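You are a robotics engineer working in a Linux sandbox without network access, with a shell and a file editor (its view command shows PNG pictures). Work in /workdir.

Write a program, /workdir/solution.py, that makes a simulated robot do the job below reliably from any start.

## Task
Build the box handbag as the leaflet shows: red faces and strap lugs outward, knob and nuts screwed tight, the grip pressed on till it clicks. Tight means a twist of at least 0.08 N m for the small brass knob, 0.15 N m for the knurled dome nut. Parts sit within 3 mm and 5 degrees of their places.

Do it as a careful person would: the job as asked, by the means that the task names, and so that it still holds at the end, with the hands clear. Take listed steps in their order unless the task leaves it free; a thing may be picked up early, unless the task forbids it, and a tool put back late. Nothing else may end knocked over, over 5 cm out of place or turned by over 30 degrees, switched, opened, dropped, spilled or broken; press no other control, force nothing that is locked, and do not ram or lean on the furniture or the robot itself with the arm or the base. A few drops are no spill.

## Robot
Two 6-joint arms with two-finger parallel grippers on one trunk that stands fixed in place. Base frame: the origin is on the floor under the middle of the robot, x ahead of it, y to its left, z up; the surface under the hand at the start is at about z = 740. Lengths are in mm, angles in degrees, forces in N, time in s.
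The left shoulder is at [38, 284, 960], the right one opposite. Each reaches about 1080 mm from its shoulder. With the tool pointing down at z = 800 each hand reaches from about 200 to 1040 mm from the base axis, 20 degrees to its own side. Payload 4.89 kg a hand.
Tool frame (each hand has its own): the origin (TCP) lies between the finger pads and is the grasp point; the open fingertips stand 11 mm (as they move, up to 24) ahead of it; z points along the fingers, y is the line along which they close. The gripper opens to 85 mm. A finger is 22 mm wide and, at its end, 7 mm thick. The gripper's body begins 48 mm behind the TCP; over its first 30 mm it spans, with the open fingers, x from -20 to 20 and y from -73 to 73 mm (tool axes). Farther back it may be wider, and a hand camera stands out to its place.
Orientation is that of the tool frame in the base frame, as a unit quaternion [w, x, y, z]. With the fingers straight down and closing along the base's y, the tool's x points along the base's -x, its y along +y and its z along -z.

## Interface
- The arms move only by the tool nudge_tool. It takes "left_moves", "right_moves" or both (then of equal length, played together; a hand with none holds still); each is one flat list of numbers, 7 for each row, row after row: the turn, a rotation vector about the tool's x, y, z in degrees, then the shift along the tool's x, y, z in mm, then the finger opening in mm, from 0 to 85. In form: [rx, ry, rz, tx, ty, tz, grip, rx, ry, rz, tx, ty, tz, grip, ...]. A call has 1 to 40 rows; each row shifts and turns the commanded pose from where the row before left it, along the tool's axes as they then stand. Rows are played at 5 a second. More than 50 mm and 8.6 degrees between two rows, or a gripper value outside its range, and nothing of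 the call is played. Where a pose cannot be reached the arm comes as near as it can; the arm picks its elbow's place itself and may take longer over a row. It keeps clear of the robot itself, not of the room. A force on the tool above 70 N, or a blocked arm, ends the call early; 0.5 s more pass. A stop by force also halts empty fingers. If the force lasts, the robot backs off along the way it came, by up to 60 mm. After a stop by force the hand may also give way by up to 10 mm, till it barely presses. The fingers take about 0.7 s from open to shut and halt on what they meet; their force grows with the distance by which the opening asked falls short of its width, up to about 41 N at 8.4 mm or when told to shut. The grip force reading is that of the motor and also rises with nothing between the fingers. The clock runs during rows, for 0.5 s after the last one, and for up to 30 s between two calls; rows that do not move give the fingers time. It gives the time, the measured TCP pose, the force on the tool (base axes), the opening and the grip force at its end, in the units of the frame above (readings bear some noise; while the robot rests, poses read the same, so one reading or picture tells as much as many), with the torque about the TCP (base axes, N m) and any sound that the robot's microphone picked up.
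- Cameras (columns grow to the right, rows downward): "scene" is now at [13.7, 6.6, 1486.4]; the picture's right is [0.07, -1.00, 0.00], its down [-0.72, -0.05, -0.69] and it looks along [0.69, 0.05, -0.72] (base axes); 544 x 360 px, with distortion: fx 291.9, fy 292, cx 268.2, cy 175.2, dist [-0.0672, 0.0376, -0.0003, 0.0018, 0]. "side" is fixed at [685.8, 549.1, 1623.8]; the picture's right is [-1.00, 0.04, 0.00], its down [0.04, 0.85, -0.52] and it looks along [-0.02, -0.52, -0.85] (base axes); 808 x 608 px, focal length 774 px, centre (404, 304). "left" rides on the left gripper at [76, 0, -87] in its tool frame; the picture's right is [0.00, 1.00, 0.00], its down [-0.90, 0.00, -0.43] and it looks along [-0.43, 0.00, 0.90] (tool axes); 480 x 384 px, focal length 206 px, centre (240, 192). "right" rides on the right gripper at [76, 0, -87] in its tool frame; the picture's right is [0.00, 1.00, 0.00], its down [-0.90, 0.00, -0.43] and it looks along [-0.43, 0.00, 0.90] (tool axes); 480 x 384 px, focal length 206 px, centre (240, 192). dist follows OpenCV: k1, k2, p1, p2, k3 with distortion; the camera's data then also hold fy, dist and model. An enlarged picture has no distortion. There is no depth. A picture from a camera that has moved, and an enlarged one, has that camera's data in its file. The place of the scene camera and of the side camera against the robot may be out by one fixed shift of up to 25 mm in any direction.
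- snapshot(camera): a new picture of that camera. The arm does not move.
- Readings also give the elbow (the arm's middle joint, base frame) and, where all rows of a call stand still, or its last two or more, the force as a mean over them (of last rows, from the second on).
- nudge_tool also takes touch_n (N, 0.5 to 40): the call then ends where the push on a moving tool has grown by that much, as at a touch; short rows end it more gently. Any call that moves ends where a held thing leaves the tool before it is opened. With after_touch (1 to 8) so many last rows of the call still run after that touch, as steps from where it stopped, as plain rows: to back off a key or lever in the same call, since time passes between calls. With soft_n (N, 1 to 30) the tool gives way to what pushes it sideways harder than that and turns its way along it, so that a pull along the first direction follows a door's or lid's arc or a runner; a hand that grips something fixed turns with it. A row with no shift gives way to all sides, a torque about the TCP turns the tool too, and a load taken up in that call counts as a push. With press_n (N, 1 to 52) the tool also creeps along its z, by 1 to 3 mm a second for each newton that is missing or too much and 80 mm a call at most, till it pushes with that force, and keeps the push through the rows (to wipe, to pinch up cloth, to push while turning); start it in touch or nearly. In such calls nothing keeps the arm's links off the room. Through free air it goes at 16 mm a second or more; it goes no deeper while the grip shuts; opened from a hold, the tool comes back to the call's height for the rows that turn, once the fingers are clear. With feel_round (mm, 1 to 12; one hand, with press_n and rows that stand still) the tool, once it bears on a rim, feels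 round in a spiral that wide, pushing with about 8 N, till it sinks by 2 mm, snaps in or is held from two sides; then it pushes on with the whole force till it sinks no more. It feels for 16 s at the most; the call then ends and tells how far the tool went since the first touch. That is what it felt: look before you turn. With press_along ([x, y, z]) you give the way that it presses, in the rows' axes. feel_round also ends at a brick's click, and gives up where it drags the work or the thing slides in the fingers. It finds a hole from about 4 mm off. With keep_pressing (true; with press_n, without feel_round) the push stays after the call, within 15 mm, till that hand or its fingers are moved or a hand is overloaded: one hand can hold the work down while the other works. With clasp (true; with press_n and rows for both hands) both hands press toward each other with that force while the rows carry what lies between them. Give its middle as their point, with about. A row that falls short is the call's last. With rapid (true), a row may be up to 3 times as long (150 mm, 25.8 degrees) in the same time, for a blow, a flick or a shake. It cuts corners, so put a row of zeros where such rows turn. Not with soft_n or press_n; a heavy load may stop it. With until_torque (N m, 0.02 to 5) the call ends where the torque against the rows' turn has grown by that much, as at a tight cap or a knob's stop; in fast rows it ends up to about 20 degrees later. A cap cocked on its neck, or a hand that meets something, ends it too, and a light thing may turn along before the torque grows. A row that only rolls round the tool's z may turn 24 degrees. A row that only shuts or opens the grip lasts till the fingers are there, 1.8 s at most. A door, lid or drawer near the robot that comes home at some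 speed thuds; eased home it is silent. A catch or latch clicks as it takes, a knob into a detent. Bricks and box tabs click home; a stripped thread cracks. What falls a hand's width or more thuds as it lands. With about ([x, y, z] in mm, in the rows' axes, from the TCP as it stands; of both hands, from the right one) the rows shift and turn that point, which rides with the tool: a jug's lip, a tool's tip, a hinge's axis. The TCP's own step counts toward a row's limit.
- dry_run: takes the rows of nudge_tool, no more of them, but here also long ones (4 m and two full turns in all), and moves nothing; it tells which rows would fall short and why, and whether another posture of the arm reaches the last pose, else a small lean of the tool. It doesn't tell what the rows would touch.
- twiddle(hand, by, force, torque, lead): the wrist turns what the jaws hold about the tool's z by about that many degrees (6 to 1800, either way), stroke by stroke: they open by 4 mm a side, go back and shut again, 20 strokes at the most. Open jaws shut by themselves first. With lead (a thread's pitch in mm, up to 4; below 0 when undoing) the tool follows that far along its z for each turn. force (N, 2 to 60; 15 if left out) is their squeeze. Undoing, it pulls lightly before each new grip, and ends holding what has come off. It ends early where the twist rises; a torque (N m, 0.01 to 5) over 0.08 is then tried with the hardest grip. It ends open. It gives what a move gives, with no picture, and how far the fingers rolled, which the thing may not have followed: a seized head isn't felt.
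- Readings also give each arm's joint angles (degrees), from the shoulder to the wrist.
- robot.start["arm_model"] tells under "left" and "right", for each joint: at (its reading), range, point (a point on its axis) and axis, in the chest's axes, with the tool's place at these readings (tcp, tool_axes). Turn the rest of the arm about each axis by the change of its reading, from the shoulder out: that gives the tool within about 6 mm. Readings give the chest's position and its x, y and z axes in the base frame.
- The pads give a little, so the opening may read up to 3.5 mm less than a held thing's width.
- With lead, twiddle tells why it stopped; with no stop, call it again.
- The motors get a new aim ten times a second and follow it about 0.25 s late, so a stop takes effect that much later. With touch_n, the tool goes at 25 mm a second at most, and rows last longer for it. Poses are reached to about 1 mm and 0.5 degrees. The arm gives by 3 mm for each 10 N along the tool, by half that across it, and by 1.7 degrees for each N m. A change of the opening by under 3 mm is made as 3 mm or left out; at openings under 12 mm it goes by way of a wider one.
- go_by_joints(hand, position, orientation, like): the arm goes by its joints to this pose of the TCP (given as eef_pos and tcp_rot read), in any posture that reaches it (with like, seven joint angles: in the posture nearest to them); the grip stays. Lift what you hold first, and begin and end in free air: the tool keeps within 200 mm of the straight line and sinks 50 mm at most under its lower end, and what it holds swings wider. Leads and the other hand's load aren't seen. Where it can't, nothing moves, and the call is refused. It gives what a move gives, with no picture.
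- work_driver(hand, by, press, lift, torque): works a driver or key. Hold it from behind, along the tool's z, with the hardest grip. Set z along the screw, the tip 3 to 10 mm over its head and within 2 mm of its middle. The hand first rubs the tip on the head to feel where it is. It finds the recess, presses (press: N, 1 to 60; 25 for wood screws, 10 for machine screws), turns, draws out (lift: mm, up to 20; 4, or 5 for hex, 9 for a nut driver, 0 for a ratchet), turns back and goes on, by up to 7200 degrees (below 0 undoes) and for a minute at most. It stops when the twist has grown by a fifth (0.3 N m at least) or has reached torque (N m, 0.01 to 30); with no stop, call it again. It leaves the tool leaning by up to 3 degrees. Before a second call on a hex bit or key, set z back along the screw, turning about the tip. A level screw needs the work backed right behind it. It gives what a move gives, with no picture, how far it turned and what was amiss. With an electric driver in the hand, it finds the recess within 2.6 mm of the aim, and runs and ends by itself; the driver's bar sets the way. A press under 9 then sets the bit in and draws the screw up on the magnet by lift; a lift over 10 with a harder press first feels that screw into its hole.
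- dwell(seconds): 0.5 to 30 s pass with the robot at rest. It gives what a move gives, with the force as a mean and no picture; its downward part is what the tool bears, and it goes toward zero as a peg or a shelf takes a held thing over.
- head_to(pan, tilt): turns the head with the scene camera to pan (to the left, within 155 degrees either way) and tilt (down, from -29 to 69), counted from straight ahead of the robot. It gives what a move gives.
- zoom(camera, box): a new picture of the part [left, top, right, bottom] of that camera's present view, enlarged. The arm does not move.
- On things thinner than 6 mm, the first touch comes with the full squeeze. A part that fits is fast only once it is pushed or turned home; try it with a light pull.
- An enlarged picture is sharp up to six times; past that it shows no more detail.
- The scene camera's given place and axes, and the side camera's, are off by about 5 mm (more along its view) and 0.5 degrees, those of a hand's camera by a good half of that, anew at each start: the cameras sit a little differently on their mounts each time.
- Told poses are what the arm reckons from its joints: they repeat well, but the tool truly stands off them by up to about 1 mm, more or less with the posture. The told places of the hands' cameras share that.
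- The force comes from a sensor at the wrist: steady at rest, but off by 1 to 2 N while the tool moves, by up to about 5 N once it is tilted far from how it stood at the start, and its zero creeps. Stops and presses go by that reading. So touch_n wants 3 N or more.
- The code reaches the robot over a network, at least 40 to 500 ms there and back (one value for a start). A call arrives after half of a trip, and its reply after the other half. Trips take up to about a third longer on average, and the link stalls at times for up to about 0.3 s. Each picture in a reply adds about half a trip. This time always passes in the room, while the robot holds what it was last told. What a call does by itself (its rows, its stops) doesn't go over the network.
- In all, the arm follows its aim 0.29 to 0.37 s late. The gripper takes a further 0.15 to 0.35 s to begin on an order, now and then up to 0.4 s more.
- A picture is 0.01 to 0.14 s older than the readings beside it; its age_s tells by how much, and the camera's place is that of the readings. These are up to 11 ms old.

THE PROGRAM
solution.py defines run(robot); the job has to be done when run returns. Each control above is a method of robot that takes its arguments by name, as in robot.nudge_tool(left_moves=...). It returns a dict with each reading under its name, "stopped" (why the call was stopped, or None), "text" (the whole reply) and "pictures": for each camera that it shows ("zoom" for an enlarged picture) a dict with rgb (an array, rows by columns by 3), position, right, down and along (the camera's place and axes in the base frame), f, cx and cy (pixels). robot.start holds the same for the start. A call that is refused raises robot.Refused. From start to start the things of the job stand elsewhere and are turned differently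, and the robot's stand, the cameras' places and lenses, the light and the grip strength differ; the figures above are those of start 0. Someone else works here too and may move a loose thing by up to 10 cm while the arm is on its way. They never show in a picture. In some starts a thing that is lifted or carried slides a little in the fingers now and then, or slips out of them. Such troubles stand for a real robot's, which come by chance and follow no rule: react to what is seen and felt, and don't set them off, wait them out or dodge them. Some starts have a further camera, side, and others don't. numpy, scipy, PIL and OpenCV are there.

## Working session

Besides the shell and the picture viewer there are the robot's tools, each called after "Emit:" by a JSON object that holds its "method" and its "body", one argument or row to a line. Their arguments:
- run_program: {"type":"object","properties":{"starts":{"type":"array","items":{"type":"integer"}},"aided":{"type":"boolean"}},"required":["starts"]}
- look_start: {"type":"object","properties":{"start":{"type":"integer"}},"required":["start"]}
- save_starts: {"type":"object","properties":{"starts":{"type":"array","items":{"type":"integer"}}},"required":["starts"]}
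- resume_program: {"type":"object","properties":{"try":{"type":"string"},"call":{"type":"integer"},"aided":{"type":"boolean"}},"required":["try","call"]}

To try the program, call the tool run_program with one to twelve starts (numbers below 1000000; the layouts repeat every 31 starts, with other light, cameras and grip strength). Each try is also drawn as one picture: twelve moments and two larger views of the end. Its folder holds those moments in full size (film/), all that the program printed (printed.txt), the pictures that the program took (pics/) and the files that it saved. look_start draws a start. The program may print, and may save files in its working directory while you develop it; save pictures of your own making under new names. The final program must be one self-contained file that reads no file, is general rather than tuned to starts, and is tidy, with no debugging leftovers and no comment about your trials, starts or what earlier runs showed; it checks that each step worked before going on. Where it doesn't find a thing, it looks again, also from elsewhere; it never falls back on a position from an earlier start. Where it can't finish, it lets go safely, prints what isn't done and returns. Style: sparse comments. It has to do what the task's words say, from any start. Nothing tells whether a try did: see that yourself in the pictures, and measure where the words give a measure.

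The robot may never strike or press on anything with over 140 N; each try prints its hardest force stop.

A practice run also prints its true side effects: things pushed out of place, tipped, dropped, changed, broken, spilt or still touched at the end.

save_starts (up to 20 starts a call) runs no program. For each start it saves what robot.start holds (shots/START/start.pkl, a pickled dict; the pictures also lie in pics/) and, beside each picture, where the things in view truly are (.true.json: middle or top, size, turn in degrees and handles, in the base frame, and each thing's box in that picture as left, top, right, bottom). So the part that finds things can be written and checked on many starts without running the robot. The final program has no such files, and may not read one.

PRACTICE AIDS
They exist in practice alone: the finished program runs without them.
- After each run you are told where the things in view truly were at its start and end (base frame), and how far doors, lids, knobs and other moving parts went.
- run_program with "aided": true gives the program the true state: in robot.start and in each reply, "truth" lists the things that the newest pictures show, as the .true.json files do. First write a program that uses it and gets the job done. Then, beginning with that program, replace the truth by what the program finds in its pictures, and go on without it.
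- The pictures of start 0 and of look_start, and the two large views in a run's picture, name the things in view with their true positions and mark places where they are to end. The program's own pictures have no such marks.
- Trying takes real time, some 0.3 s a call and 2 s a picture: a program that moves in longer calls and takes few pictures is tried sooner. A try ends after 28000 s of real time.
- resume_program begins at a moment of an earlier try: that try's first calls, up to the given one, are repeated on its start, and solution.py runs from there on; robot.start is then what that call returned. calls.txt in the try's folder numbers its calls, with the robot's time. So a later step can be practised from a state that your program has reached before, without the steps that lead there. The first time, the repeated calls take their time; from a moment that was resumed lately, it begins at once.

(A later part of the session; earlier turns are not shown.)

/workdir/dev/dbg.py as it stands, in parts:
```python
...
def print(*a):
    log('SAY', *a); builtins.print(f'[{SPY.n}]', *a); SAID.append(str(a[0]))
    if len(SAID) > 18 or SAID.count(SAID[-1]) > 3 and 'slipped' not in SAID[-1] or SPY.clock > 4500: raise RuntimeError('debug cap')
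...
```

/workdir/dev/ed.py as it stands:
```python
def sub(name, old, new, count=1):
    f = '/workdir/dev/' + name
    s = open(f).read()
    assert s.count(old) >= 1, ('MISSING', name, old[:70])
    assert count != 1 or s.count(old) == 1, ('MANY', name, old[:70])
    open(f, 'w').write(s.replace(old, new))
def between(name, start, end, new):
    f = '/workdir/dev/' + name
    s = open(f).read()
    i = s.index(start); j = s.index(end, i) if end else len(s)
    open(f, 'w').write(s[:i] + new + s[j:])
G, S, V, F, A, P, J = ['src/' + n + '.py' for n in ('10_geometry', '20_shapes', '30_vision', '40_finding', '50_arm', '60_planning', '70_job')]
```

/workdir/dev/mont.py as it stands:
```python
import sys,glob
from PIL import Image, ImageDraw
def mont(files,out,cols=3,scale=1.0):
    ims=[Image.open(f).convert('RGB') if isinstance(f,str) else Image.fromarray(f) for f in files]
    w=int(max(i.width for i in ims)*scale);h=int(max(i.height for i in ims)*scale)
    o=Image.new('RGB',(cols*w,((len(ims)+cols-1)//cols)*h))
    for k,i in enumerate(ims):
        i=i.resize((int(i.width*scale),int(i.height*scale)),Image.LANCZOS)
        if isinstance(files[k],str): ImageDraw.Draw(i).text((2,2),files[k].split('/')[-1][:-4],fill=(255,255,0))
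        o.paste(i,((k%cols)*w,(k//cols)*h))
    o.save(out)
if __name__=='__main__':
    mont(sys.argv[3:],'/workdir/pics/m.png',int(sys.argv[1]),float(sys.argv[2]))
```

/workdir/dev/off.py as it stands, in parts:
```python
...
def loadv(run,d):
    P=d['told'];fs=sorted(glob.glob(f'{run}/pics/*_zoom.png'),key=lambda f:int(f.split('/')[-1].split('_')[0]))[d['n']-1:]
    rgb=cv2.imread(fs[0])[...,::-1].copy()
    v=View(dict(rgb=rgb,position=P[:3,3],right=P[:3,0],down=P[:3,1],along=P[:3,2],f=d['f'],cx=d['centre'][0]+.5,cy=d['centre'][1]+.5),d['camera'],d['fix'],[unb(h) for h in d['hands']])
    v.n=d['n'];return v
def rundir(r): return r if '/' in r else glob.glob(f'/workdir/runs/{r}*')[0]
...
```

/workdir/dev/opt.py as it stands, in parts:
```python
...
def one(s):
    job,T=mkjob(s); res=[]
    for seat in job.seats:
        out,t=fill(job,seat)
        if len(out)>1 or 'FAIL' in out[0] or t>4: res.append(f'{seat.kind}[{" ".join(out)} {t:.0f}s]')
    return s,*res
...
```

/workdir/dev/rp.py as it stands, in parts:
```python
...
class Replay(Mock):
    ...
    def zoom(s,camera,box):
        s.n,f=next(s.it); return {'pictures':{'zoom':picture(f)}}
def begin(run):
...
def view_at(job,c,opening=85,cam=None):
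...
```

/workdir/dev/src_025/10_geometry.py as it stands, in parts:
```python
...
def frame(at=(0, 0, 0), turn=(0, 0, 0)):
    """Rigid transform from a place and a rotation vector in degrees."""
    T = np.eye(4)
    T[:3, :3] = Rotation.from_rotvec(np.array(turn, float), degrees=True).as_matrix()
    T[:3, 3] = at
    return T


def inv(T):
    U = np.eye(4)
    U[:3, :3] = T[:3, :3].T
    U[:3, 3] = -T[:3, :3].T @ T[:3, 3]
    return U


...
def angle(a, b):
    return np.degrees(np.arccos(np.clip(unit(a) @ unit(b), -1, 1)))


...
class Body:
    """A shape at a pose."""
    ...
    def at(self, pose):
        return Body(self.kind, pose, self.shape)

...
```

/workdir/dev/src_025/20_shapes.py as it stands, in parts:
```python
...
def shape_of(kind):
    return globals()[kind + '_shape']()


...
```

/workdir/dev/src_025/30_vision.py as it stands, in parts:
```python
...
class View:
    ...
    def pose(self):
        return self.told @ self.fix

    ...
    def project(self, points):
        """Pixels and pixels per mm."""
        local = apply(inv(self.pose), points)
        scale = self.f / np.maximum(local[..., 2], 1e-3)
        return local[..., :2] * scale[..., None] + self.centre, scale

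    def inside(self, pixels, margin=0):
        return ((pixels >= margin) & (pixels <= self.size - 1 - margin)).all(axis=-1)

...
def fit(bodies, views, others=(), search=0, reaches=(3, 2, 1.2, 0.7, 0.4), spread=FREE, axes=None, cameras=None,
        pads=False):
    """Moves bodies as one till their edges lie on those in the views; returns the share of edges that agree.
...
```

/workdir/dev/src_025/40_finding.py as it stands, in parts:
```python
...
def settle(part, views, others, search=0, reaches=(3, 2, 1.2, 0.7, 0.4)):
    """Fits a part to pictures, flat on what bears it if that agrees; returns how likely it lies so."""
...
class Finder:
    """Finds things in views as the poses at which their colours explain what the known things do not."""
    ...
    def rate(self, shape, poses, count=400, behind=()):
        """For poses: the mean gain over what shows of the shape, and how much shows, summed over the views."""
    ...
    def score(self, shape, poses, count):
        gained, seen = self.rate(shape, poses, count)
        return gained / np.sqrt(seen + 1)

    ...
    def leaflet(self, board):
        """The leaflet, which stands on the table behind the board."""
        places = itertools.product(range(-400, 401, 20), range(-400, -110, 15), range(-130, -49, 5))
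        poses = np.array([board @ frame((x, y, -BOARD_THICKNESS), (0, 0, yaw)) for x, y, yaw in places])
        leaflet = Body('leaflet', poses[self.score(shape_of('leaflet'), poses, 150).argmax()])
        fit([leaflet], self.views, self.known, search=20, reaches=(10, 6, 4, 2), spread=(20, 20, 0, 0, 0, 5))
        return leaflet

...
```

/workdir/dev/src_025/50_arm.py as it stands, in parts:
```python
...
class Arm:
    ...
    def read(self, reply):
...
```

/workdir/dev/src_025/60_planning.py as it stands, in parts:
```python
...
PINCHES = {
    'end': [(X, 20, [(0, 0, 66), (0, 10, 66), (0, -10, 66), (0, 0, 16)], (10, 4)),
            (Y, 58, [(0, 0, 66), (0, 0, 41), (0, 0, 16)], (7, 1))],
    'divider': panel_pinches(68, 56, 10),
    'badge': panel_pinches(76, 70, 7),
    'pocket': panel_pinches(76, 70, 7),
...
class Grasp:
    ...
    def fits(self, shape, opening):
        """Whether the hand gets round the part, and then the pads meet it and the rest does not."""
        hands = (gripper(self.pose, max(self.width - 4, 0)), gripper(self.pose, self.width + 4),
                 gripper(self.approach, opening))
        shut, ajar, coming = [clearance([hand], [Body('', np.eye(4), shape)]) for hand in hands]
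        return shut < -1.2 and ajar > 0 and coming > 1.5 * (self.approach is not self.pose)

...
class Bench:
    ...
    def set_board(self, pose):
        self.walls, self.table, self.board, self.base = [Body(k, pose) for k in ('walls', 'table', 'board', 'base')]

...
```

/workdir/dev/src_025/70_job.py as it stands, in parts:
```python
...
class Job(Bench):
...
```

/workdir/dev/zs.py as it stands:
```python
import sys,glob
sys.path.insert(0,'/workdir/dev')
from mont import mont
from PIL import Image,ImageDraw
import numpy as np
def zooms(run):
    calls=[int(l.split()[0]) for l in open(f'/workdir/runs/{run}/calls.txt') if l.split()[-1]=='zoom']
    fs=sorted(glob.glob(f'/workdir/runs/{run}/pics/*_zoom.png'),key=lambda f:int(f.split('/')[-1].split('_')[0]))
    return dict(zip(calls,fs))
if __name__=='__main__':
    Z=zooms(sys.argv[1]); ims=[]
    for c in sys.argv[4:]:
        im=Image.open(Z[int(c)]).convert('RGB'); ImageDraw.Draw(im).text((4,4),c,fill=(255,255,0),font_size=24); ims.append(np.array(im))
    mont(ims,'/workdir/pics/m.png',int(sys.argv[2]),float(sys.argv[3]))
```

View /workdir/pics/m.png

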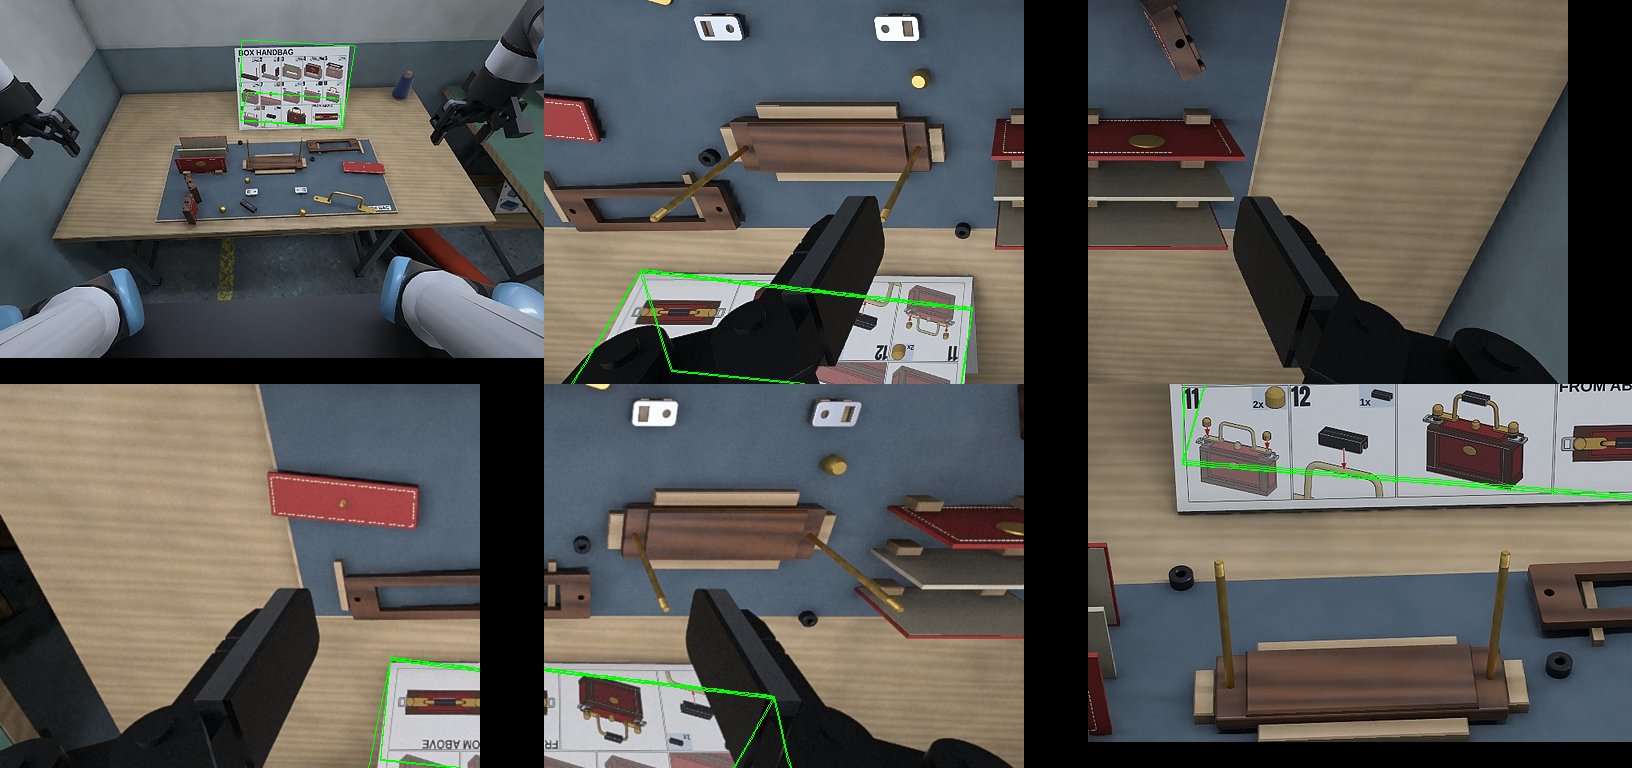

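View /workdir/pics/m2.png

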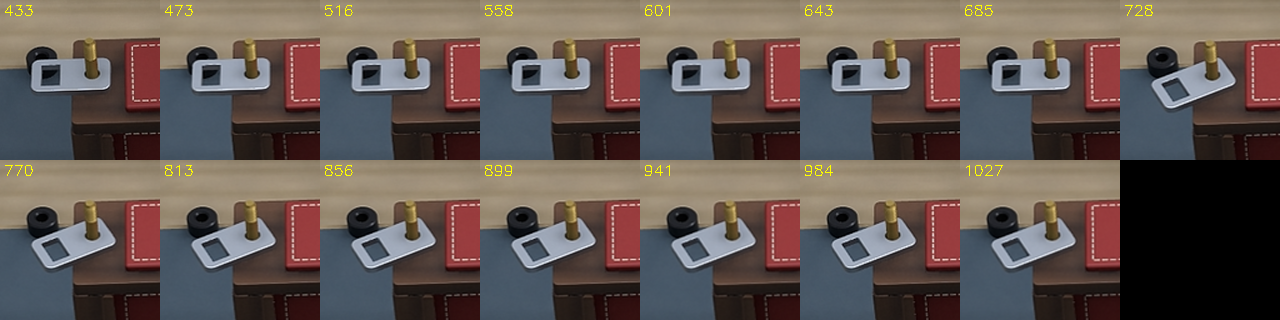

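```bash
cd /workdir; export OMP_NUM_THREADS=1 OPENBLAS_NUM_THREADS=1; sed -n '684,730p' runs/025_start21/calls.txt | awk '{printf "%s:%s:%s ", $1,$2,substr($4,1,1)}'; echo; python3 - <<'E'
import sys,json; sys.path.insert(0,'/workdir/dev')
from zs import zooms
Z=zooms('025_start21'); ks=list(Z)
single=[c for c in ks if c>433 and c-1 not in Z and c+1 not in Z]
for c in single: print(c,json.load(open(Z[c][:-4]+'.json'))['position'],end=' | ')
open('/tmp/single','w').write(' '.join(map(str,single)))
E
python3 dev/zs.py 025_start21 7 0.45 $(cat /tmp/single)
```

```text
684:1154.1:z 685:1154.3:z 686:1154.5:z 687:1154.7:z 688:1155.0:z 689:1166.8:n 690:1168.2:n 691:1170.5:n 692:1174.5:n 693:1176.7:n 694:1179.7:n 695:1179.9:z 696:1180.1:z 697:1180.3:z 698:1180.6:z 699:1183.8:n 700:1184.0:z 701:1184.2:z 702:1184.4:z 703:1184.6:z 704:1189.7:n 705:1189.9:z 706:1190.1:z 707:1190.3:z 708:1190.5:z 709:1193.6:n 710:1196.0:n 711:1196.2:z 712:1196.5:z 713:1196.7:z 714:1196.9:z 715:1200.4:n 716:1200.5:z 717:1200.7:z 718:1200.9:z 719:1201.2:z 720:1206.2:n 721:1206.4:z 722:1206.5:z 723:1206.8:z 724:1207.0:z 725:1209.8:n 726:1210.0:z 727:1210.2:z 728:1210.4:z 729:1210.6:z 730:1210.8:z 
435 [793.9, -185.2, 984.9] | 437 [817.4, -107.8, 940.3] | 478 [503.1, -200.8, 1065.8] | 480 [559.8, -272.9, 1015.0] | 521 [746.9, -5.4, 949.1] | 523 [836.2, 49.4, 939.7] | 563 [531.5, -188.6, 1084.4] | 565 [582.1, -263.8, 1031.2] | 606 [530.9, -207.2, 1077.3] | 608 [586.5, -274.5, 1019.8] | 648 [737.0, -5.6, 948.4] | 650 [827.6, 50.2, 942.3] | 733 [748.2, 85.6, 957.9] | 735 [692.7, 41.0, 881.9] | 775 [567.1, -166.6, 1100.2] | 777 [607.3, -247.1, 1047.5] | 818 [558.1, -157.4, 1098.9] | 820 [597.7, -241.3, 1050.0] | 861 [771.9, -12.1, 958.8] | 863 [755.1, -88.9, 914.8] | 904 [556.1, -164.4, 1098.7] | 906 [593.3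, -248.4, 1045.8] | 989 [515.7, -195.1, 1076.4] | 991 [581.0, -263.5, 1031.7] | 1032 [561.7, -183.9, 1096.5] | 1034 [606.4, -259.2, 1039.0] | 
```

View /workdir/pics/m.png

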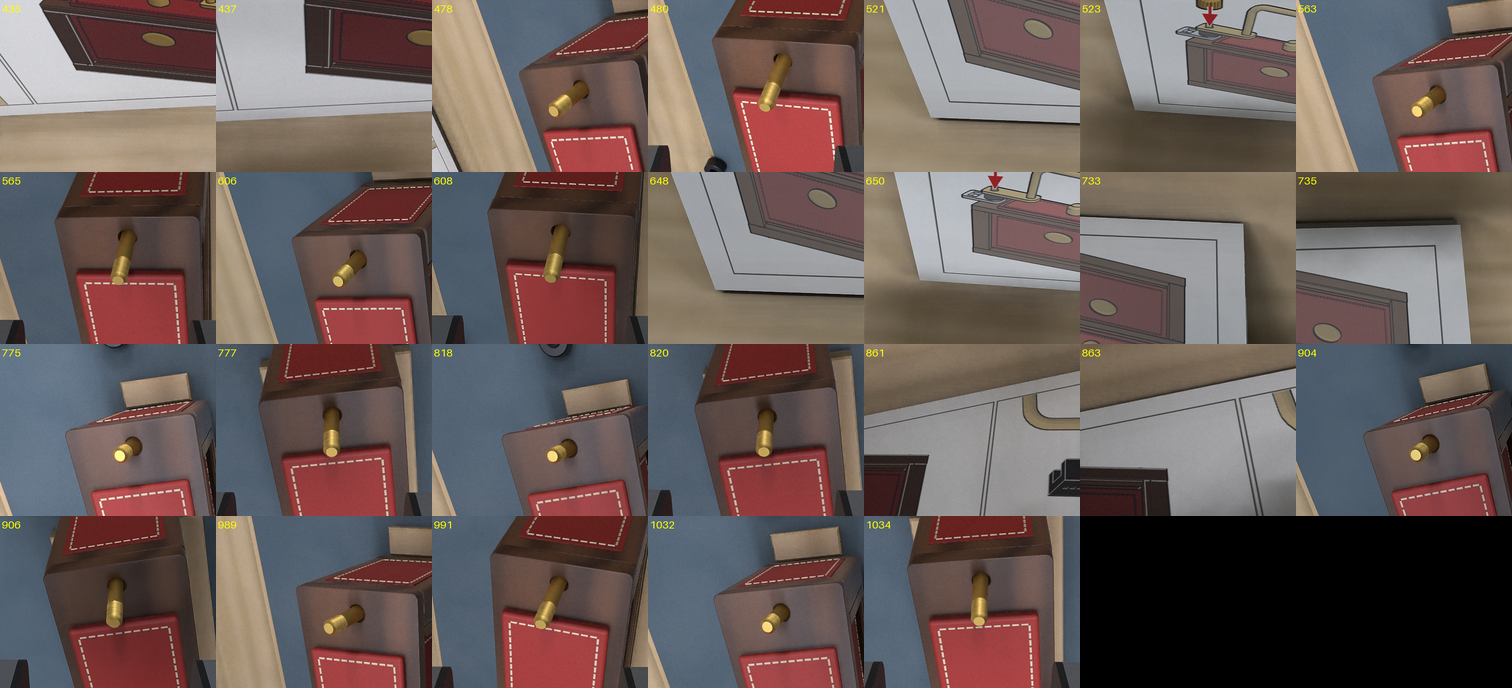

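```bash
cd /workdir; export OMP_NUM_THREADS=1 OPENBLAS_NUM_THREADS=1; cat > dev/singles.py <<'E'
# singles.py RUN from to: montage of all zooms that are not part of a survey sweep
import sys,json; sys.path.insert(0,'/workdir/dev')
from zs import *
Z=zooms(sys.argv[1]); a,b=int(sys.argv[2]),int(sys.argv[3]); ims=[]
for c,f in Z.items():
    if not a<=c<=b: continue
    d=json.load(open(f[:-4]+'.json'))
    if 405<d['f']<418 and d['position'][2]<1400: continue
    if d['position'][2]>1400 and (c-1 in Z and json.load(open(Z[c-1][:-4]+'.json'))['position'][2]>1400 or c+1 in Z and json.load(open(Z[c+1][:-4]+'.json'))['position'][2]>1400): continue
    im=Image.open(f).convert('RGB').resize((250,200),Image.LANCZOS); ImageDraw.Draw(im).text((4,4),str(c),fill=(255,255,0),font_size=16); ims.append(np.array(im))
print(len(ims)); mont(ims[:56],sys.argv[4] if len(sys.argv)>4 else '/workdir/pics/m.png',7,0.9)
E
for s in 20 24 25; do echo $s; awk '{if($2-p>9 && $4!="twiddle") printf "%s(%s,+%.0f) ", $1,substr($4,1,1),$2-p; p=$2}' runs/025_start$s/calls.txt; echo; grep twiddle runs/025_start$s/calls.txt | awk '{printf "%s ",$1}'; echo; done; python3 dev/singles.py 025_start25 270 700
```

```text
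20
82(n,+34) 104(n,+27) 136(n,+34) 329(n,+9) 346(n,+34) 385(n,+12) 441(n,+14) 
462 465 468 471 474 477 480 659 662 665 668 671 674 677 680 683 686 689 692 695 698 701 704 707 710 713 716 719 750 753 756 759 762 765 768 771 774 777 780 783 786 789 792 795 798 801 804 807 
24
82(n,+35) 154(n,+19) 332(n,+21) 380(n,+16) 428(n,+18) 590(n,+14) 634(n,+22) 
472 475 478 481 484 487 490 770 773 776 779 782 785 788 791 794 797 800 803 806 809 812 815 818 821 824 827 830 862 865 868 871 874 877 880 883 886 889 892 895 898 901 904 907 910 913 916 919 
25
82(n,+34) 103(n,+24) 135(n,+31) 372(n,+34) 415(n,+34) 463(n,+25) 512(n,+34) 560(n,+10) 603(n,+27) 651(n,+25) 694(n,+9) 698(n,+25) 742(n,+20) 
813 816 819 822 825 828 831 1013 1016 1019 1022 1025 1028 1031 1034 1037 1040 1043 1046 1049 1052 1055 1058 1061 1064 1067 1070 1111 1114 1117 1120 1123 1126 1129 1132 1135 1138 1141 1144 1147 1150 1153 1156 1159 1162 1165 1168 
34
```

View /workdir/pics/m.png

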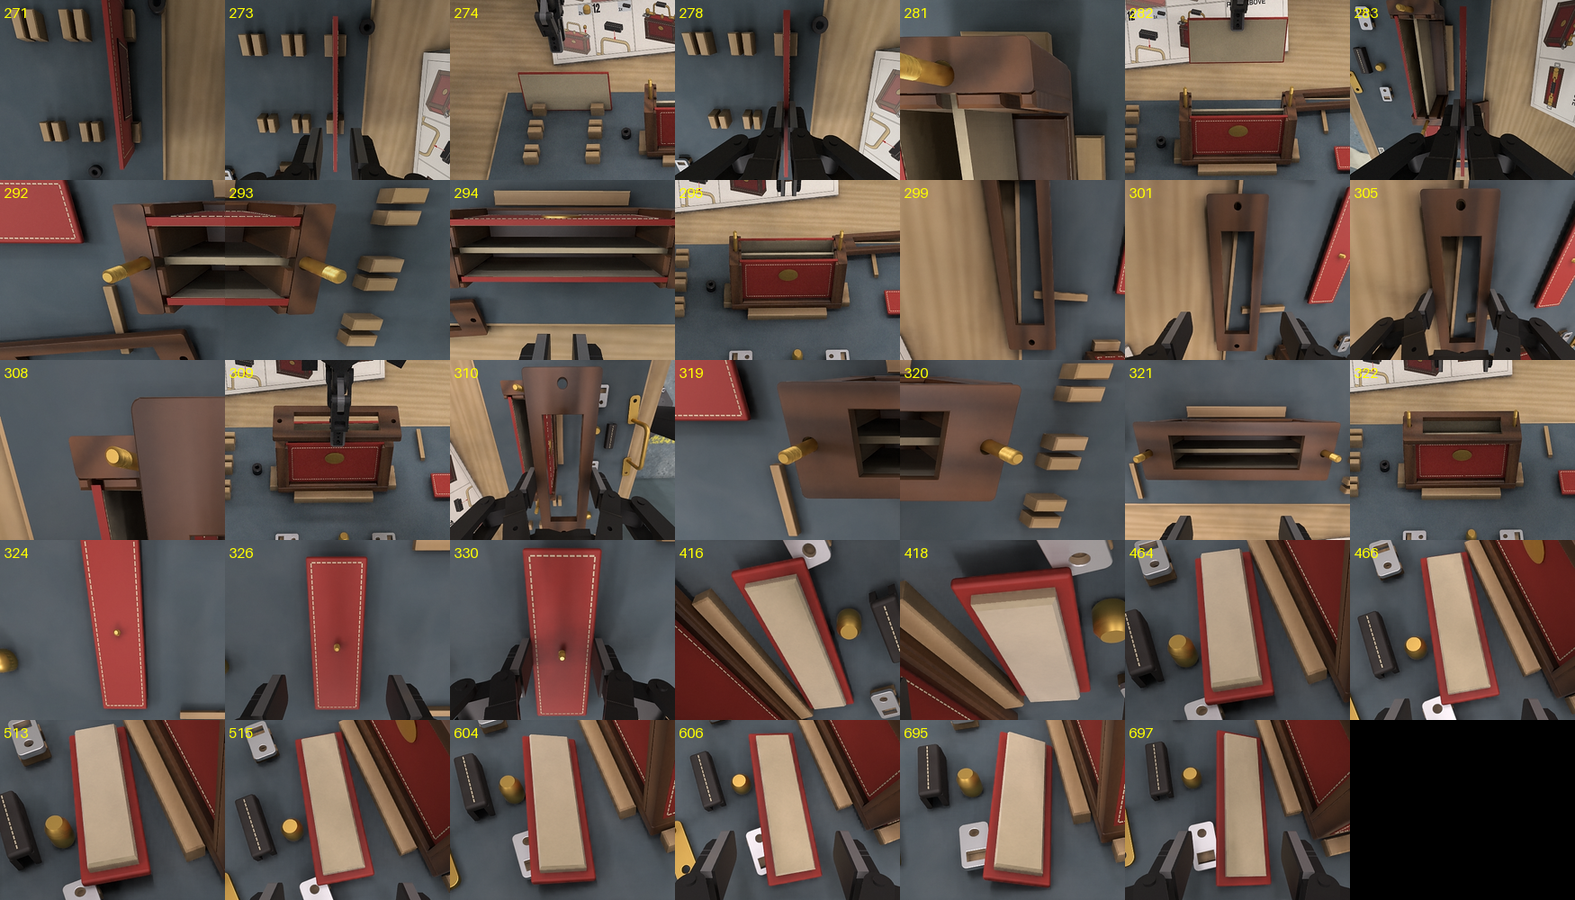

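```bash
cd /workdir; export OMP_NUM_THREADS=1 OPENBLAS_NUM_THREADS=1; python3 dev/singles.py 025_start20 325 470 /workdir/pics/m.png; python3 dev/singles.py 025_start24 280 700 /workdir/pics/m2.png; sed -n '280,460p' runs/025_start20/calls.txt | awk '{printf "%s:%s ", $1,substr($4,1,1)}'
```

```text
19
73
280:n 281:n 282:z 283:n 284:z 285:n 286:n 287:n 288:z 289:n 290:n 291:z 292:z 293:z 294:n 295:n 296:n 297:n 298:n 299:n 300:n 301:n 302:z 303:z 304:z 305:z 306:n 307:z 308:n 309:z 310:n 311:n 312:n 313:z 314:n 315:n 316:n 317:n 318:n 319:n 320:n 321:z 322:n 323:z 324:n 325:n 326:n 327:z 328:n 329:n 330:n 331:z 332:z 333:z 334:n 335:n 336:n 337:n 338:n 339:n 340:n 341:n 342:z 343:z 344:z 345:z 346:n 347:n 348:z 349:z 350:z 351:z 352:n 353:z 354:z 355:z 356:z 357:n 358:z 359:z 360:z 361:z 362:n 363:n 364:z 365:z 366:z 367:z 368:n 369:z 370:z 371:z 372:z 373:n 374:z 375:z 376:z 377:z 378:n 379:z 380:z 381:z 382:z 383:z 384:z 385:n 386:z 387:n 388:z 389:n 390:n 391:n 392:z 393:n 394:n 395:n 396:n 397:n 398:n 399:n 400:z 401:n 402:z 403:n 404:z 405:z 406:z 407:z 408:n 409:z 410:z 411:z 412:z 413:n 414:z 415:z 416:z 417:z 418:n 419:n 420:z 421:z 422:z 423:z 424:n 425:z 426:z 427:z 428:z 429:n 430:z 431:z 432:z 433:z 434:n 435:z 436:z 437:z 438:z 439:z 440:z 441:n 442:z 443:n 444:z 445:n 446:n 447:n 448:z 449:n 450:n 451:z 452:z 453:z 454:n 455:n 456:n 457:n 458:n 459:n 460:n 
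```

View /workdir/pics/m.png

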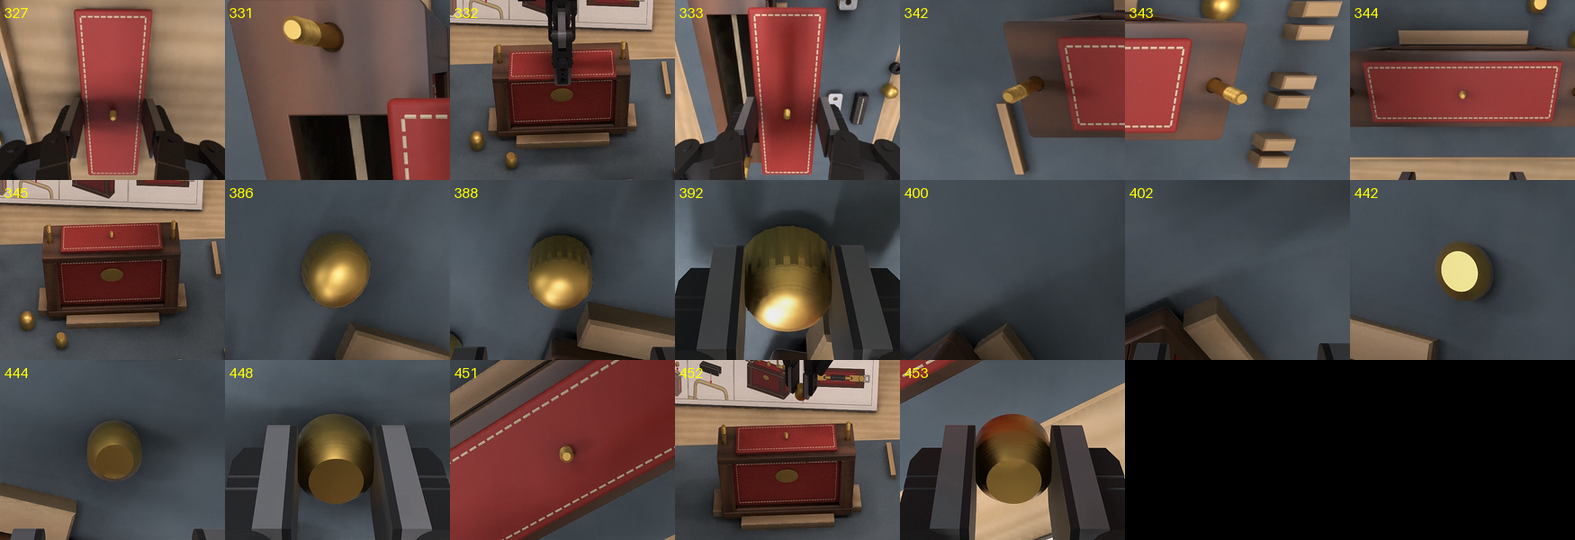

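View /workdir/pics/m2.png

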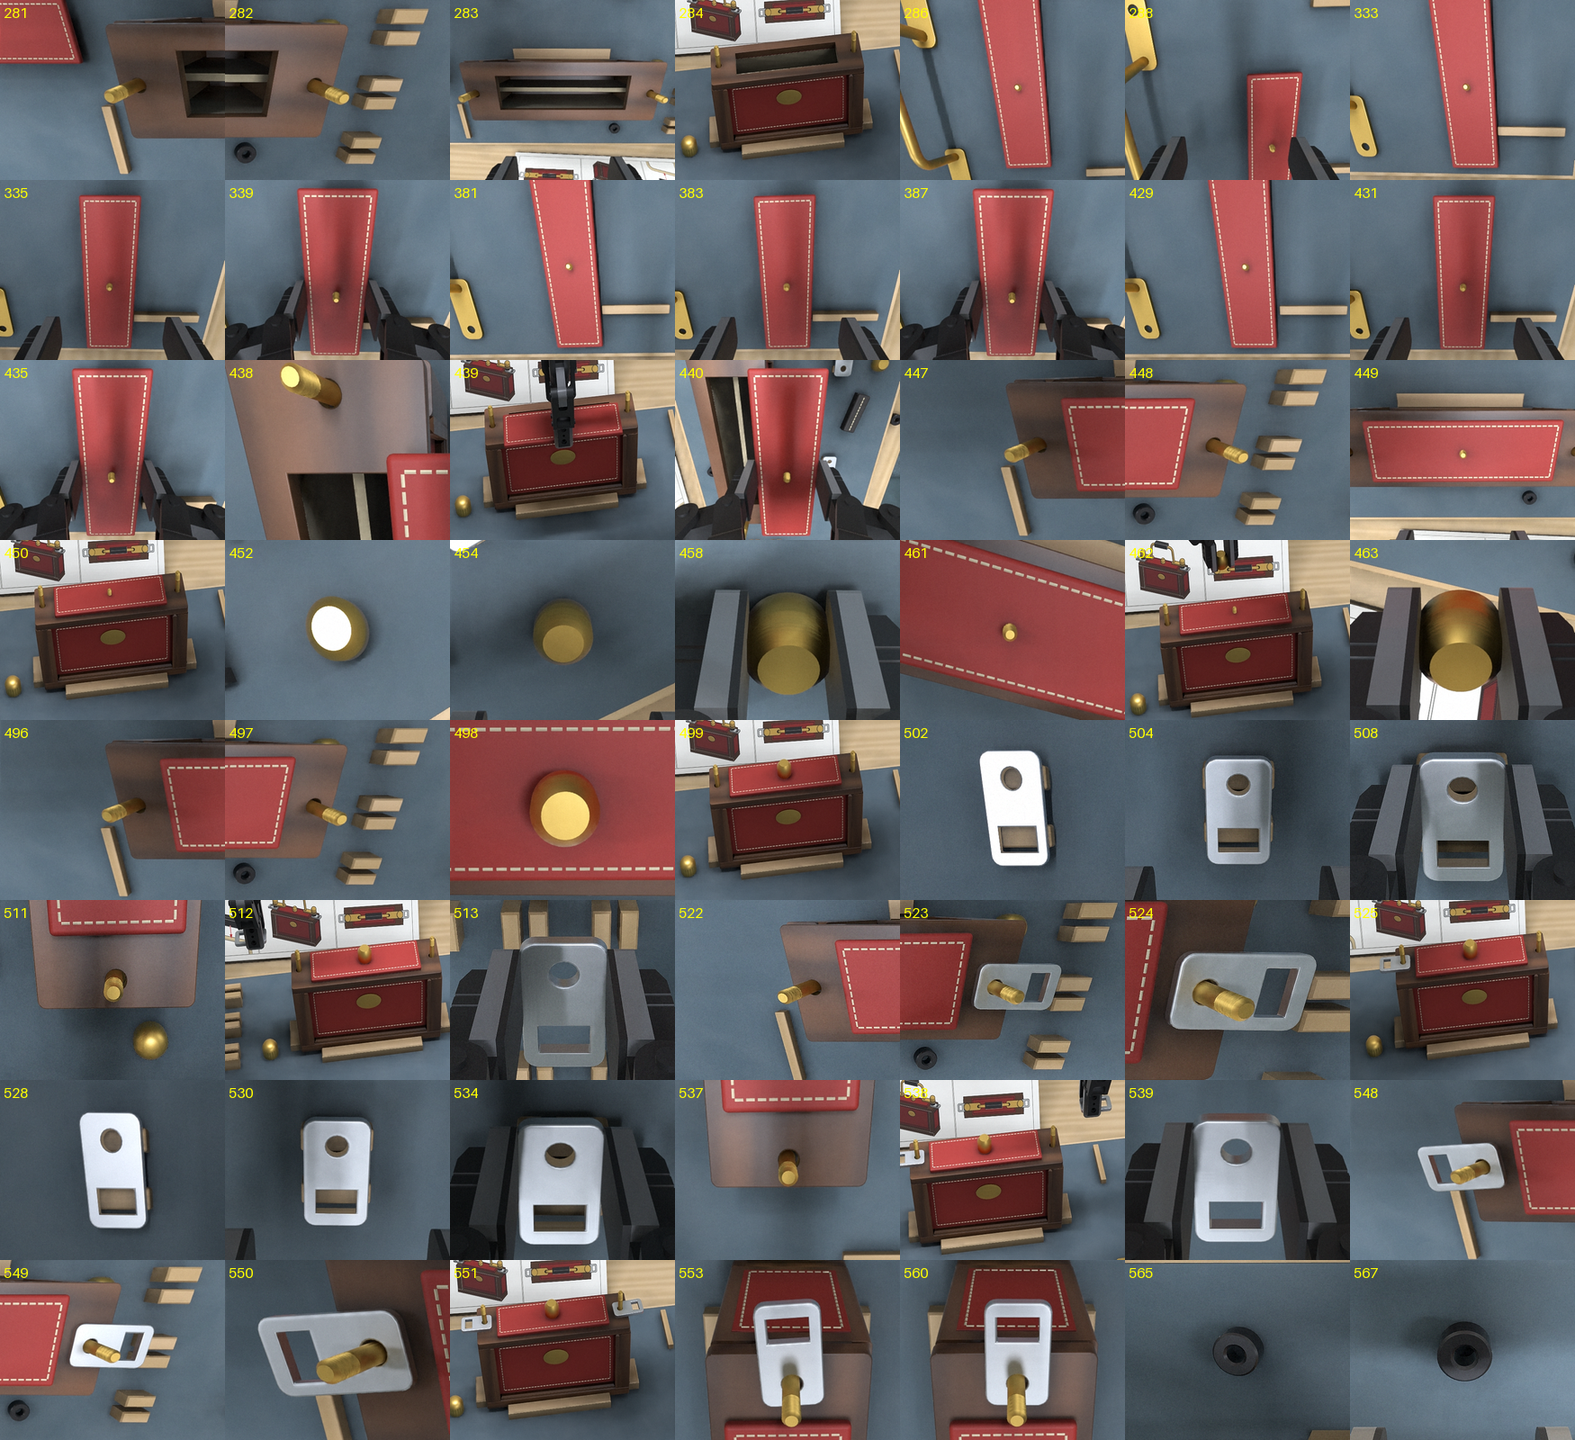

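```bash
cd /workdir; export OMP_NUM_THREADS=1 OPENBLAS_NUM_THREADS=1; ls runs/*/fits.pkl | wc -l; ls runs/02[2-4]*/fits.pkl | tr '\n' ' '; cat > dev/sets.py <<'E'
# first surveys of saved runs: (name, views, known without leaflet, reference parts)
exec(open('/workdir/dev/rp.py').read())
NAMES = {'walnut bag end': 'end', 'badge leather panel': 'badge', 'pocket leather panel': 'pocket', 'cream divider': 'divider', 'walnut bag rim': 'rim', 'leather bag top': 'top', 'strap lug': 'lug', 'black collar': 'collar', 'brass bag handle': 'handle', 'small brass knob': 'knob', 'black leather grip': 'grip', 'knurled dome nut': 'nut'}
def first(run):
    if os.path.exists(rundir(run)+'/fits.pkl'):
        F=[f for f in fits(run) if f['who']=='stock'][0]
        class R: pass
        r=R(); r.start=pickle.load(open(rundir(run)+'/start.pkl','rb')); job=Job(r)
        job.set_board([b for b in F['others'] if b[0]=='board'][0][1])
        return job,[loadv(rundir(run),v) for v in F['views']]
    r,job=begin(run); ks=[c for c in r.Z if c>3]
    return job,[view_at(job,c,cam=int(i>=12)) for i,c in enumerate(ks[:24])]+[view_at(job,c) for c in [c for c in ks if c>job.calend][:6]]
RUNS=[os.path.basename(p) for p in sorted(glob.glob('/workdir/runs/02[3-5]_*')) if not p.endswith('024_start4')]
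E
cat > /tmp/l1.py <<'E'
exec(open('/workdir/dev/sets.py').read())
import time
for run in RUNS:
    try: job,V=first(run)
    except Exception as e: print(run,repr(e)); continue
    F=Finder(V,[job.table,job.board,job.base]); t=time.time(); L=F.leaflet(job.board.pose); t=time.time()-t
    print(run,six(inv(job.board.pose)@L.pose)[[0,1,5]],'agree',round(fit([L.at(L.pose)],V,F.known,reaches=(2,),spread=(0,)*6),2),'colour',F.score(L.shape,L.pose[None],400),f'{t:.0f}s',flush=True)
E
time python3 /tmp/l1.py
```

```text
55
runs/022_start1/fits.pkl runs/022_start10/fits.pkl runs/022_start13/fits.pkl runs/022_start16/fits.pkl runs/022_start18/fits.pkl runs/022_start2/fits.pkl runs/022_start4/fits.pkl runs/022_start5/fits.pkl runs/022_start6/fits.pkl runs/022_start8/fits.pkl runs/023_start11/fits.pkl runs/023_start12/fits.pkl runs/023_start14/fits.pkl runs/023_start15/fits.pkl runs/023_start16/fits.pkl runs/023_start18/fits.pkl runs/023_start4/fits.pkl runs/023_start5/fits.pkl runs/023_start7/fits.pkl runs/023_start9/fits.pkl runs/024_start0/fits.pkl runs/024_start11/fits.pkl runs/024_start14/fits.pkl runs/024_start16/fits.pkl runs/024_start17/fits.pkl runs/024_start19/fits.pkl runs/024_start3/fits.pkl runs/024_start7/fits.pkl runs/024_start9/fits.pkl 023_start11 [ 132.41 -199.79 -104.09] agree 0.75 colour [0.39] 9s
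023_start12 [ -19.64 -216.21  -94.04] agree 0.77 colour [0.32] 9s
023_start14 [ -59.59 -214.35  -81.41] agree 0.75 colour [0.35] 8s
023_start15 [  33.47 -248.49  -88.43] agree 0.71 colour [0.25] 9s
023_start16 [  77.61 -226.34  -97.98] agree 0.74 colour [0.38] 9s
023_start18 [ 103.24 -199.24  -90.14] agree 0.8 colour [0.4] 8s
023_start4 [  22.67 -202.52  -87.92] agree 0.67 colour [0.34] 9s
023_start5 [  50.38 -220.66  -83.54] agree 0.76 colour [0.35] 9s
023_start7 [  28.88 -248.58  -93.36] agree 0.73 colour [0.32] 10s
023_start9 [  76.74 -244.33  -91.33] agree 0.74 colour [0.27] 9s
024_start0 [ -89.7  -216.91  -84.45] agree 0.74 colour [0.43] 10s
024_start11 [ 132.39 -199.72 -104.09] agree 0.74 colour [0.39] 10s
024_start14 [ -59.64 -214.37  -81.38] agree 0.75 colour [0.34] 8s
024_start16 [  77.65 -226.23  -97.99] agree 0.75 colour [0.38] 7s
024_start17 [ -43.29 -245.14  -90.24] agree 0.7 colour [0.26] 9s
024_start19 [ -15.19 -181.52  -88.19] agree 0.74 colour [0.42] 9s
024_start3 [ 149.36 -184.56  -99.99] agree 0.76 colour [0.43] 8s
024_start7 [  28.69 -248.57  -93.35] agree 0.72 colour [0.33] 9s
024_start9 [  76.56 -244.23  -91.29] agree 0.74 colour [0.27] 9s
025_start20 [  50.05 -203.85  -95.1 ] agree 0.73 colour [0.36] 8s
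025_start21 [ -80.68 -223.41  -99.21] agree 0.46 colour [0.43] 8s
025_start22 [ 139.34 -208.45  -92.3 ] agree 0.77 colour [0.35] 9s
025_start23 [  43.84 -191.67  -79.87] agree 0.75 colour [0.3] 9s
025_start24 [ 119.96 -153.15  -93.23] agree 0.75 colour [0.43] 9s
025_start25 [  84.96 -222.15  -82.36] agree 0.81 colour [0.34] 9s
real	5m47.950s
user	5m21.464s
sys	0m26.168s
```

```bash
cd /workdir; export OMP_NUM_THREADS=1 OPENBLAS_NUM_THREADS=1; python3 - <<'E'
exec(open('dev/ed.py').read())
between(F,"        leaflet = Body('leaflet', poses[","    def judge",'''        rough, fitted = poses[self.score(shape_of('leaflet'), poses, 150).argmax()], []
        for x, yaw in itertools.product((0, -25, 25), (0, -8, 8, -16, 16)):
            leaflet = Body('leaflet', rough @ frame((x, 0, 0), (0, 0, yaw)))
            fitted.append((fit([leaflet], self.views, self.known, 20, (10, 6, 4, 2), (20, 20, 0, 0, 0, 5)), leaflet))
            if fitted[-1][0] > 0.68:
                break
        return max(fitted, key=lambda option: option[0])[1]

''')
E
cat > /tmp/l2.py <<'E'
exec(open('/workdir/dev/sets.py').read())
import time
job,V=first('025_start21')
F=Finder(V,[job.table,job.board,job.base]); t=time.time(); L=F.leaflet(job.board.pose); t=time.time()-t
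print(six(inv(job.board.pose)@L.pose)[[0,1,5]],'agree',round(fit([L.at(L.pose)],V,F.known,reaches=(2,),spread=(0,)*6),2),f'{t:.0f}s',flush=True)
# scores of parts in all recorded surveys
from collections import defaultdict
rows=[]
for run in RUNS:
    if not os.path.exists(rundir(run)+'/fits.pkl') or run[:3]=='023' and run[9:] in('11','14','16','7','9'): continue
    S=[f for f in fits(run) if f['who']=='stock' and 'after' in f]
    for k,f in enumerate(S):
        V=[loadv(rundir(run),v) for v in f['views']]; Fi=Finder(V,[unb(b) for b in f['others']])
        parts=[unb(b) for b in f['after']]; before=[unb(b) for b in f['before']]
        for p in parts:
            if k and any(b.kind==p.kind and np.linalg.norm(b.middle-p.middle)<5 for b in before): continue
            q=p.at(p.pose); nb=[b for b in parts if b is not p]
            views=[v for v in V if v.inside(v.project(q.middle)[0],-q.shape.radius)]
            a=settle(q,views,Fi.known+nb,0,(1.8,1.1,0.7)); g,s=Fi.rate(q.shape,q.pose[None],behind=nb)
            rows.append((p.kind,run,k,a,g[0]/(s[0]+.1),g[0],p.middle,angle(p.pose[:3,2],Z)))
        if k>5: break
pickle.dump(rows,open('/tmp/rows.pkl','wb'))
for kind in PINCHES:
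    R=[r for r in rows if r[0]==kind]; a=np.array([r[3] for r in R]); c=np.array([r[4] for r in R])
    print(kind,len(R),'agree',np.percentile(a,[0,10,50]),'colour',np.percentile(c,[0,10,50]),'total',np.percentile(a+c/2,[0,10,50]))
for r in rows:
    if r[3]<0.62 or r[3]+r[4]/2<0.95: print(r[:3],np.array(r[3:6]),r[6].round(),round(r[7]))
E
time python3 /tmp/l2.py
```

```text
[ -77.73 -198.14  -90.53] agree 0.8 11s
end 30 agree [0.66 0.79 0.88] colour [0.39 0.46 0.53] total [0.86 1.04 1.15]
divider 14 agree [0.86 0.89 0.96] colour [0.73 0.8  0.81] total [1.26 1.28 1.37]
badge 15 agree [0.64 0.8  0.85] colour [0.39 0.4  0.44] total [1.   1.03 1.07]
pocket 14 agree [0.92 0.95 0.97] colour [0.74 0.76 0.79] total [1.32 1.34 1.37]
rim 16 agree [0.86 0.87 0.89] colour [0.62 0.68 0.79] total [1.18 1.22 1.28]
top 16 agree [0.73 0.75 0.77] colour [0.46 0.49 0.53] total [0.97 1.01 1.04]
lug 29 agree [0.78 0.9  0.95] colour [0.34 0.74 0.78] total [0.95 1.28 1.34]
handle 15 agree [0.77 0.77 0.84] colour [0.39 0.49 0.62] total [1.02 1.07 1.12]
grip 17 agree [0.79 0.81 0.88] colour [0.64 0.65 0.68] total [1.14 1.16 1.22]
collar 29 agree [0.46 0.79 0.86] colour [0.18 0.38 0.48] total [0.55 0.99 1.1 ]
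knob 17 agree [0.71 0.76 0.86] colour [0.34 0.4  0.46] total [0.95 0.99 1.08]
nut 28 agree [0.74 0.84 0.91] colour [0.46 0.5  0.55] total [1.02 1.1  1.19]
('end', '023_start4', 0) [0.66 0.39 0.27] [838. -52. 766.] 88
('lug', '024_start16', 4) [0.78 0.34 0.62] [669.  89. 757.] 148
('collar', '024_start3', 4) [0.46 0.18 0.19] [693. 353. 745.] 0
real	3m16.339s
user	3m6.736s
sys	0m3.081s
```

```bash
cd /workdir; cat > solution.py <<'E'
def run(robot):
    s = robot.start
    for k in ('left_eef_pos', 'left_tcp_rot', 'left_width', 'right_eef_pos', 'right_tcp_rot', 'right_width', 'stopped', 'text'):
        print(k, s.get(k))
    robot.snapshot(camera='scene')
    r = robot.zoom(camera='scene', box=[180, 60, 400, 220])
    print([t for t in r.get('truth', []) if 'lug' in t['name']])
E
```

```text
(no output)
```

Emit:
{"method": "resume_program", "body": {
  "try": "025_start21",
  "call": 692,
  "aided": true
}}

```text
start 21: the program ran to its end; ended at 1175 s after 2 calls; force stops 0; side effects: bb floor is still touched; picture: runs/027_start21/film.png
truly, at the start (base frame, mm): walnut bag end middle [423.0, 212.0, 790.0], turned -91.0 degrees; walnut bag end middle [496.0, 215.0, 790.0], turned -60.0 degrees; badge leather panel middle [595.0, 200.0, 787.0], turned -90.0 degrees; cream divider middle [645.0, 200.0, 783.0], turned -90.0 degrees; pocket leather panel middle [697.0, 200.0, 787.0], turned 90.0 degrees; walnut bag rim middle [701.0, -276.0, 758.0], turned 93.0 degrees; leather bag top middle [587.0, -362.0, 758.0], turned 84.0 degrees; strap lug middle [500.0, 31.0, 759.0], turned 90.0 degrees; black collar middle [735.0, 75.0, 754.0], turned 69.0 degrees; strap lug middle [500.0, -131.0, 759.0], turned -90.0 degrees; black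 collar middle [638.0, -189.0, 754.0], turned -91.0 degrees; brass bag handle middle [444.0, -264.0, 779.0], turned 73.0 degrees; small brass knob middle [549.0, 46.0, 757.0], turned 140.0 degrees; black leather grip middle [448.0, 42.0, 757.0], turned -130.0 degrees; knurled dome nut middle [439.0, 122.0, 758.0], turned 124.0 degrees; knurled dome nut middle [418.0, -127.0, 758.0], turned -129.0 degrees
truly, at the end (base frame, mm): walnut bag end middle [636.0, -138.0, 810.0], turned -90.0 degrees; walnut bag end middle [636.0, 38.0, 810.0], turned 90.0 degrees; badge leather panel middle [616.0, -49.0, 819.0], turned -90.0 degrees; cream divider middle [635.0, -49.0, 809.0], turned -90.0 degrees; pocket leather panel middle [657.0, -49.0, 806.0], turned 90.0 degrees; walnut bag rim middle [650.0, -50.0, 853.0], turned 90.0 degrees; leather bag top middle [652.0, -50.0, 859.0], turned -89.0 degrees; strap lug middle [500.0, 31.0, 759.0], turned 90.0 degrees; black collar middle [735.0, 75.0, 754.0], turned 69.0 degrees; strap lug middle [652.0, 48.0, 859.0], turned 90.0 degrees; black collar middle [638.0, -189.0, 754.0], turned -91.0 degrees; brass bag handle middle [444.0, -264.0, 779.0], turned 73.0 degrees; small brass knob middle [656.0, -50.0, 869.0], turned 96.0 degrees; black leather grip middle [448.0, 42.0, 757.0], turned -130.0 degrees; knurled dome nut middle [439.0, 122.0, 758.0], turned 124.0 degrees; knurled dome nut middle [418.0, -127.0, 758.0], turned -129.0 degrees
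left_eef_pos [648.8, -129.1, 905.6]
left_tcp_rot [0.0, 0.14, 0.99, 0.001]
left_width 0.0
right_eef_pos [380.3, -409.8, 1100.1]
right_tcp_rot [0.001, 0.0, 1.0, 0.0]
right_width 85.3
stopped None
text clock: 1174.5
left_eef_pos: [648.8, -129.1, 905.6]
left_tcp_rot: [0.0, 0.14, 0.99, 0.001]
left_wrist_force: [-1.0, 0.0, 3.6]
left_mean force: [-1.08, -0.03, 3.48]
left_wrist_torque: [-0.01, -0.14, 0.01]
left_width: 0.0
left_finger_force: 28.4
left_joint angles: [33.4, 47.7, 0.0, 56.8, 104.5, 90.1, 17.4]
left_elbow: [319.0, 241.0, 1245.9]
right_eef_pos: [380.3, -409.8, 1100.1]
right_tcp_rot: [0.001, 0.0, 1.0, 0.0]
right_wrist_force: [0.3, 0.6, 0.9]
right_mean force: [0.1, 0.53, 0.88]
right_wrist_torque: [-0.09, 0.07, 0.02]
right_width: 85.3
right_finger_force: 0.0
right_joint angles: [-22.9, -28.2, 0.0, 117.1, 88.9, 90.0, -23.0]
right_elbow: [-122.1, -335.0, 1333.9]
left joints allow a turn about the tool's z of: [190.0, -150.0]
chest position: [0.0, 0.1, 960.0]
chest axes: [[1.0, 0.0, 0.0], [0.0, 1.0, 0.0], [0.0, 0.0, 1.0]]
head pan, tilt: [-2.1, 51.7]
[{'name': 'strap lug', 'centre': [500.0, 31.0, 759.0], 'size': [39.0, 22.0, 4.0], 'yaw': 90.0, 'tilt': 0, 'foot_top_z': [757.0, 761.0]}, {'name': 'strap lug', 'centre': [652.0, 48.0, 859.0], 'size': [39.0, 22.0, 4.0], 'yaw': 90.0, 'tilt': 18, 'foot_top_z': [853.0, 864.0]}]
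```

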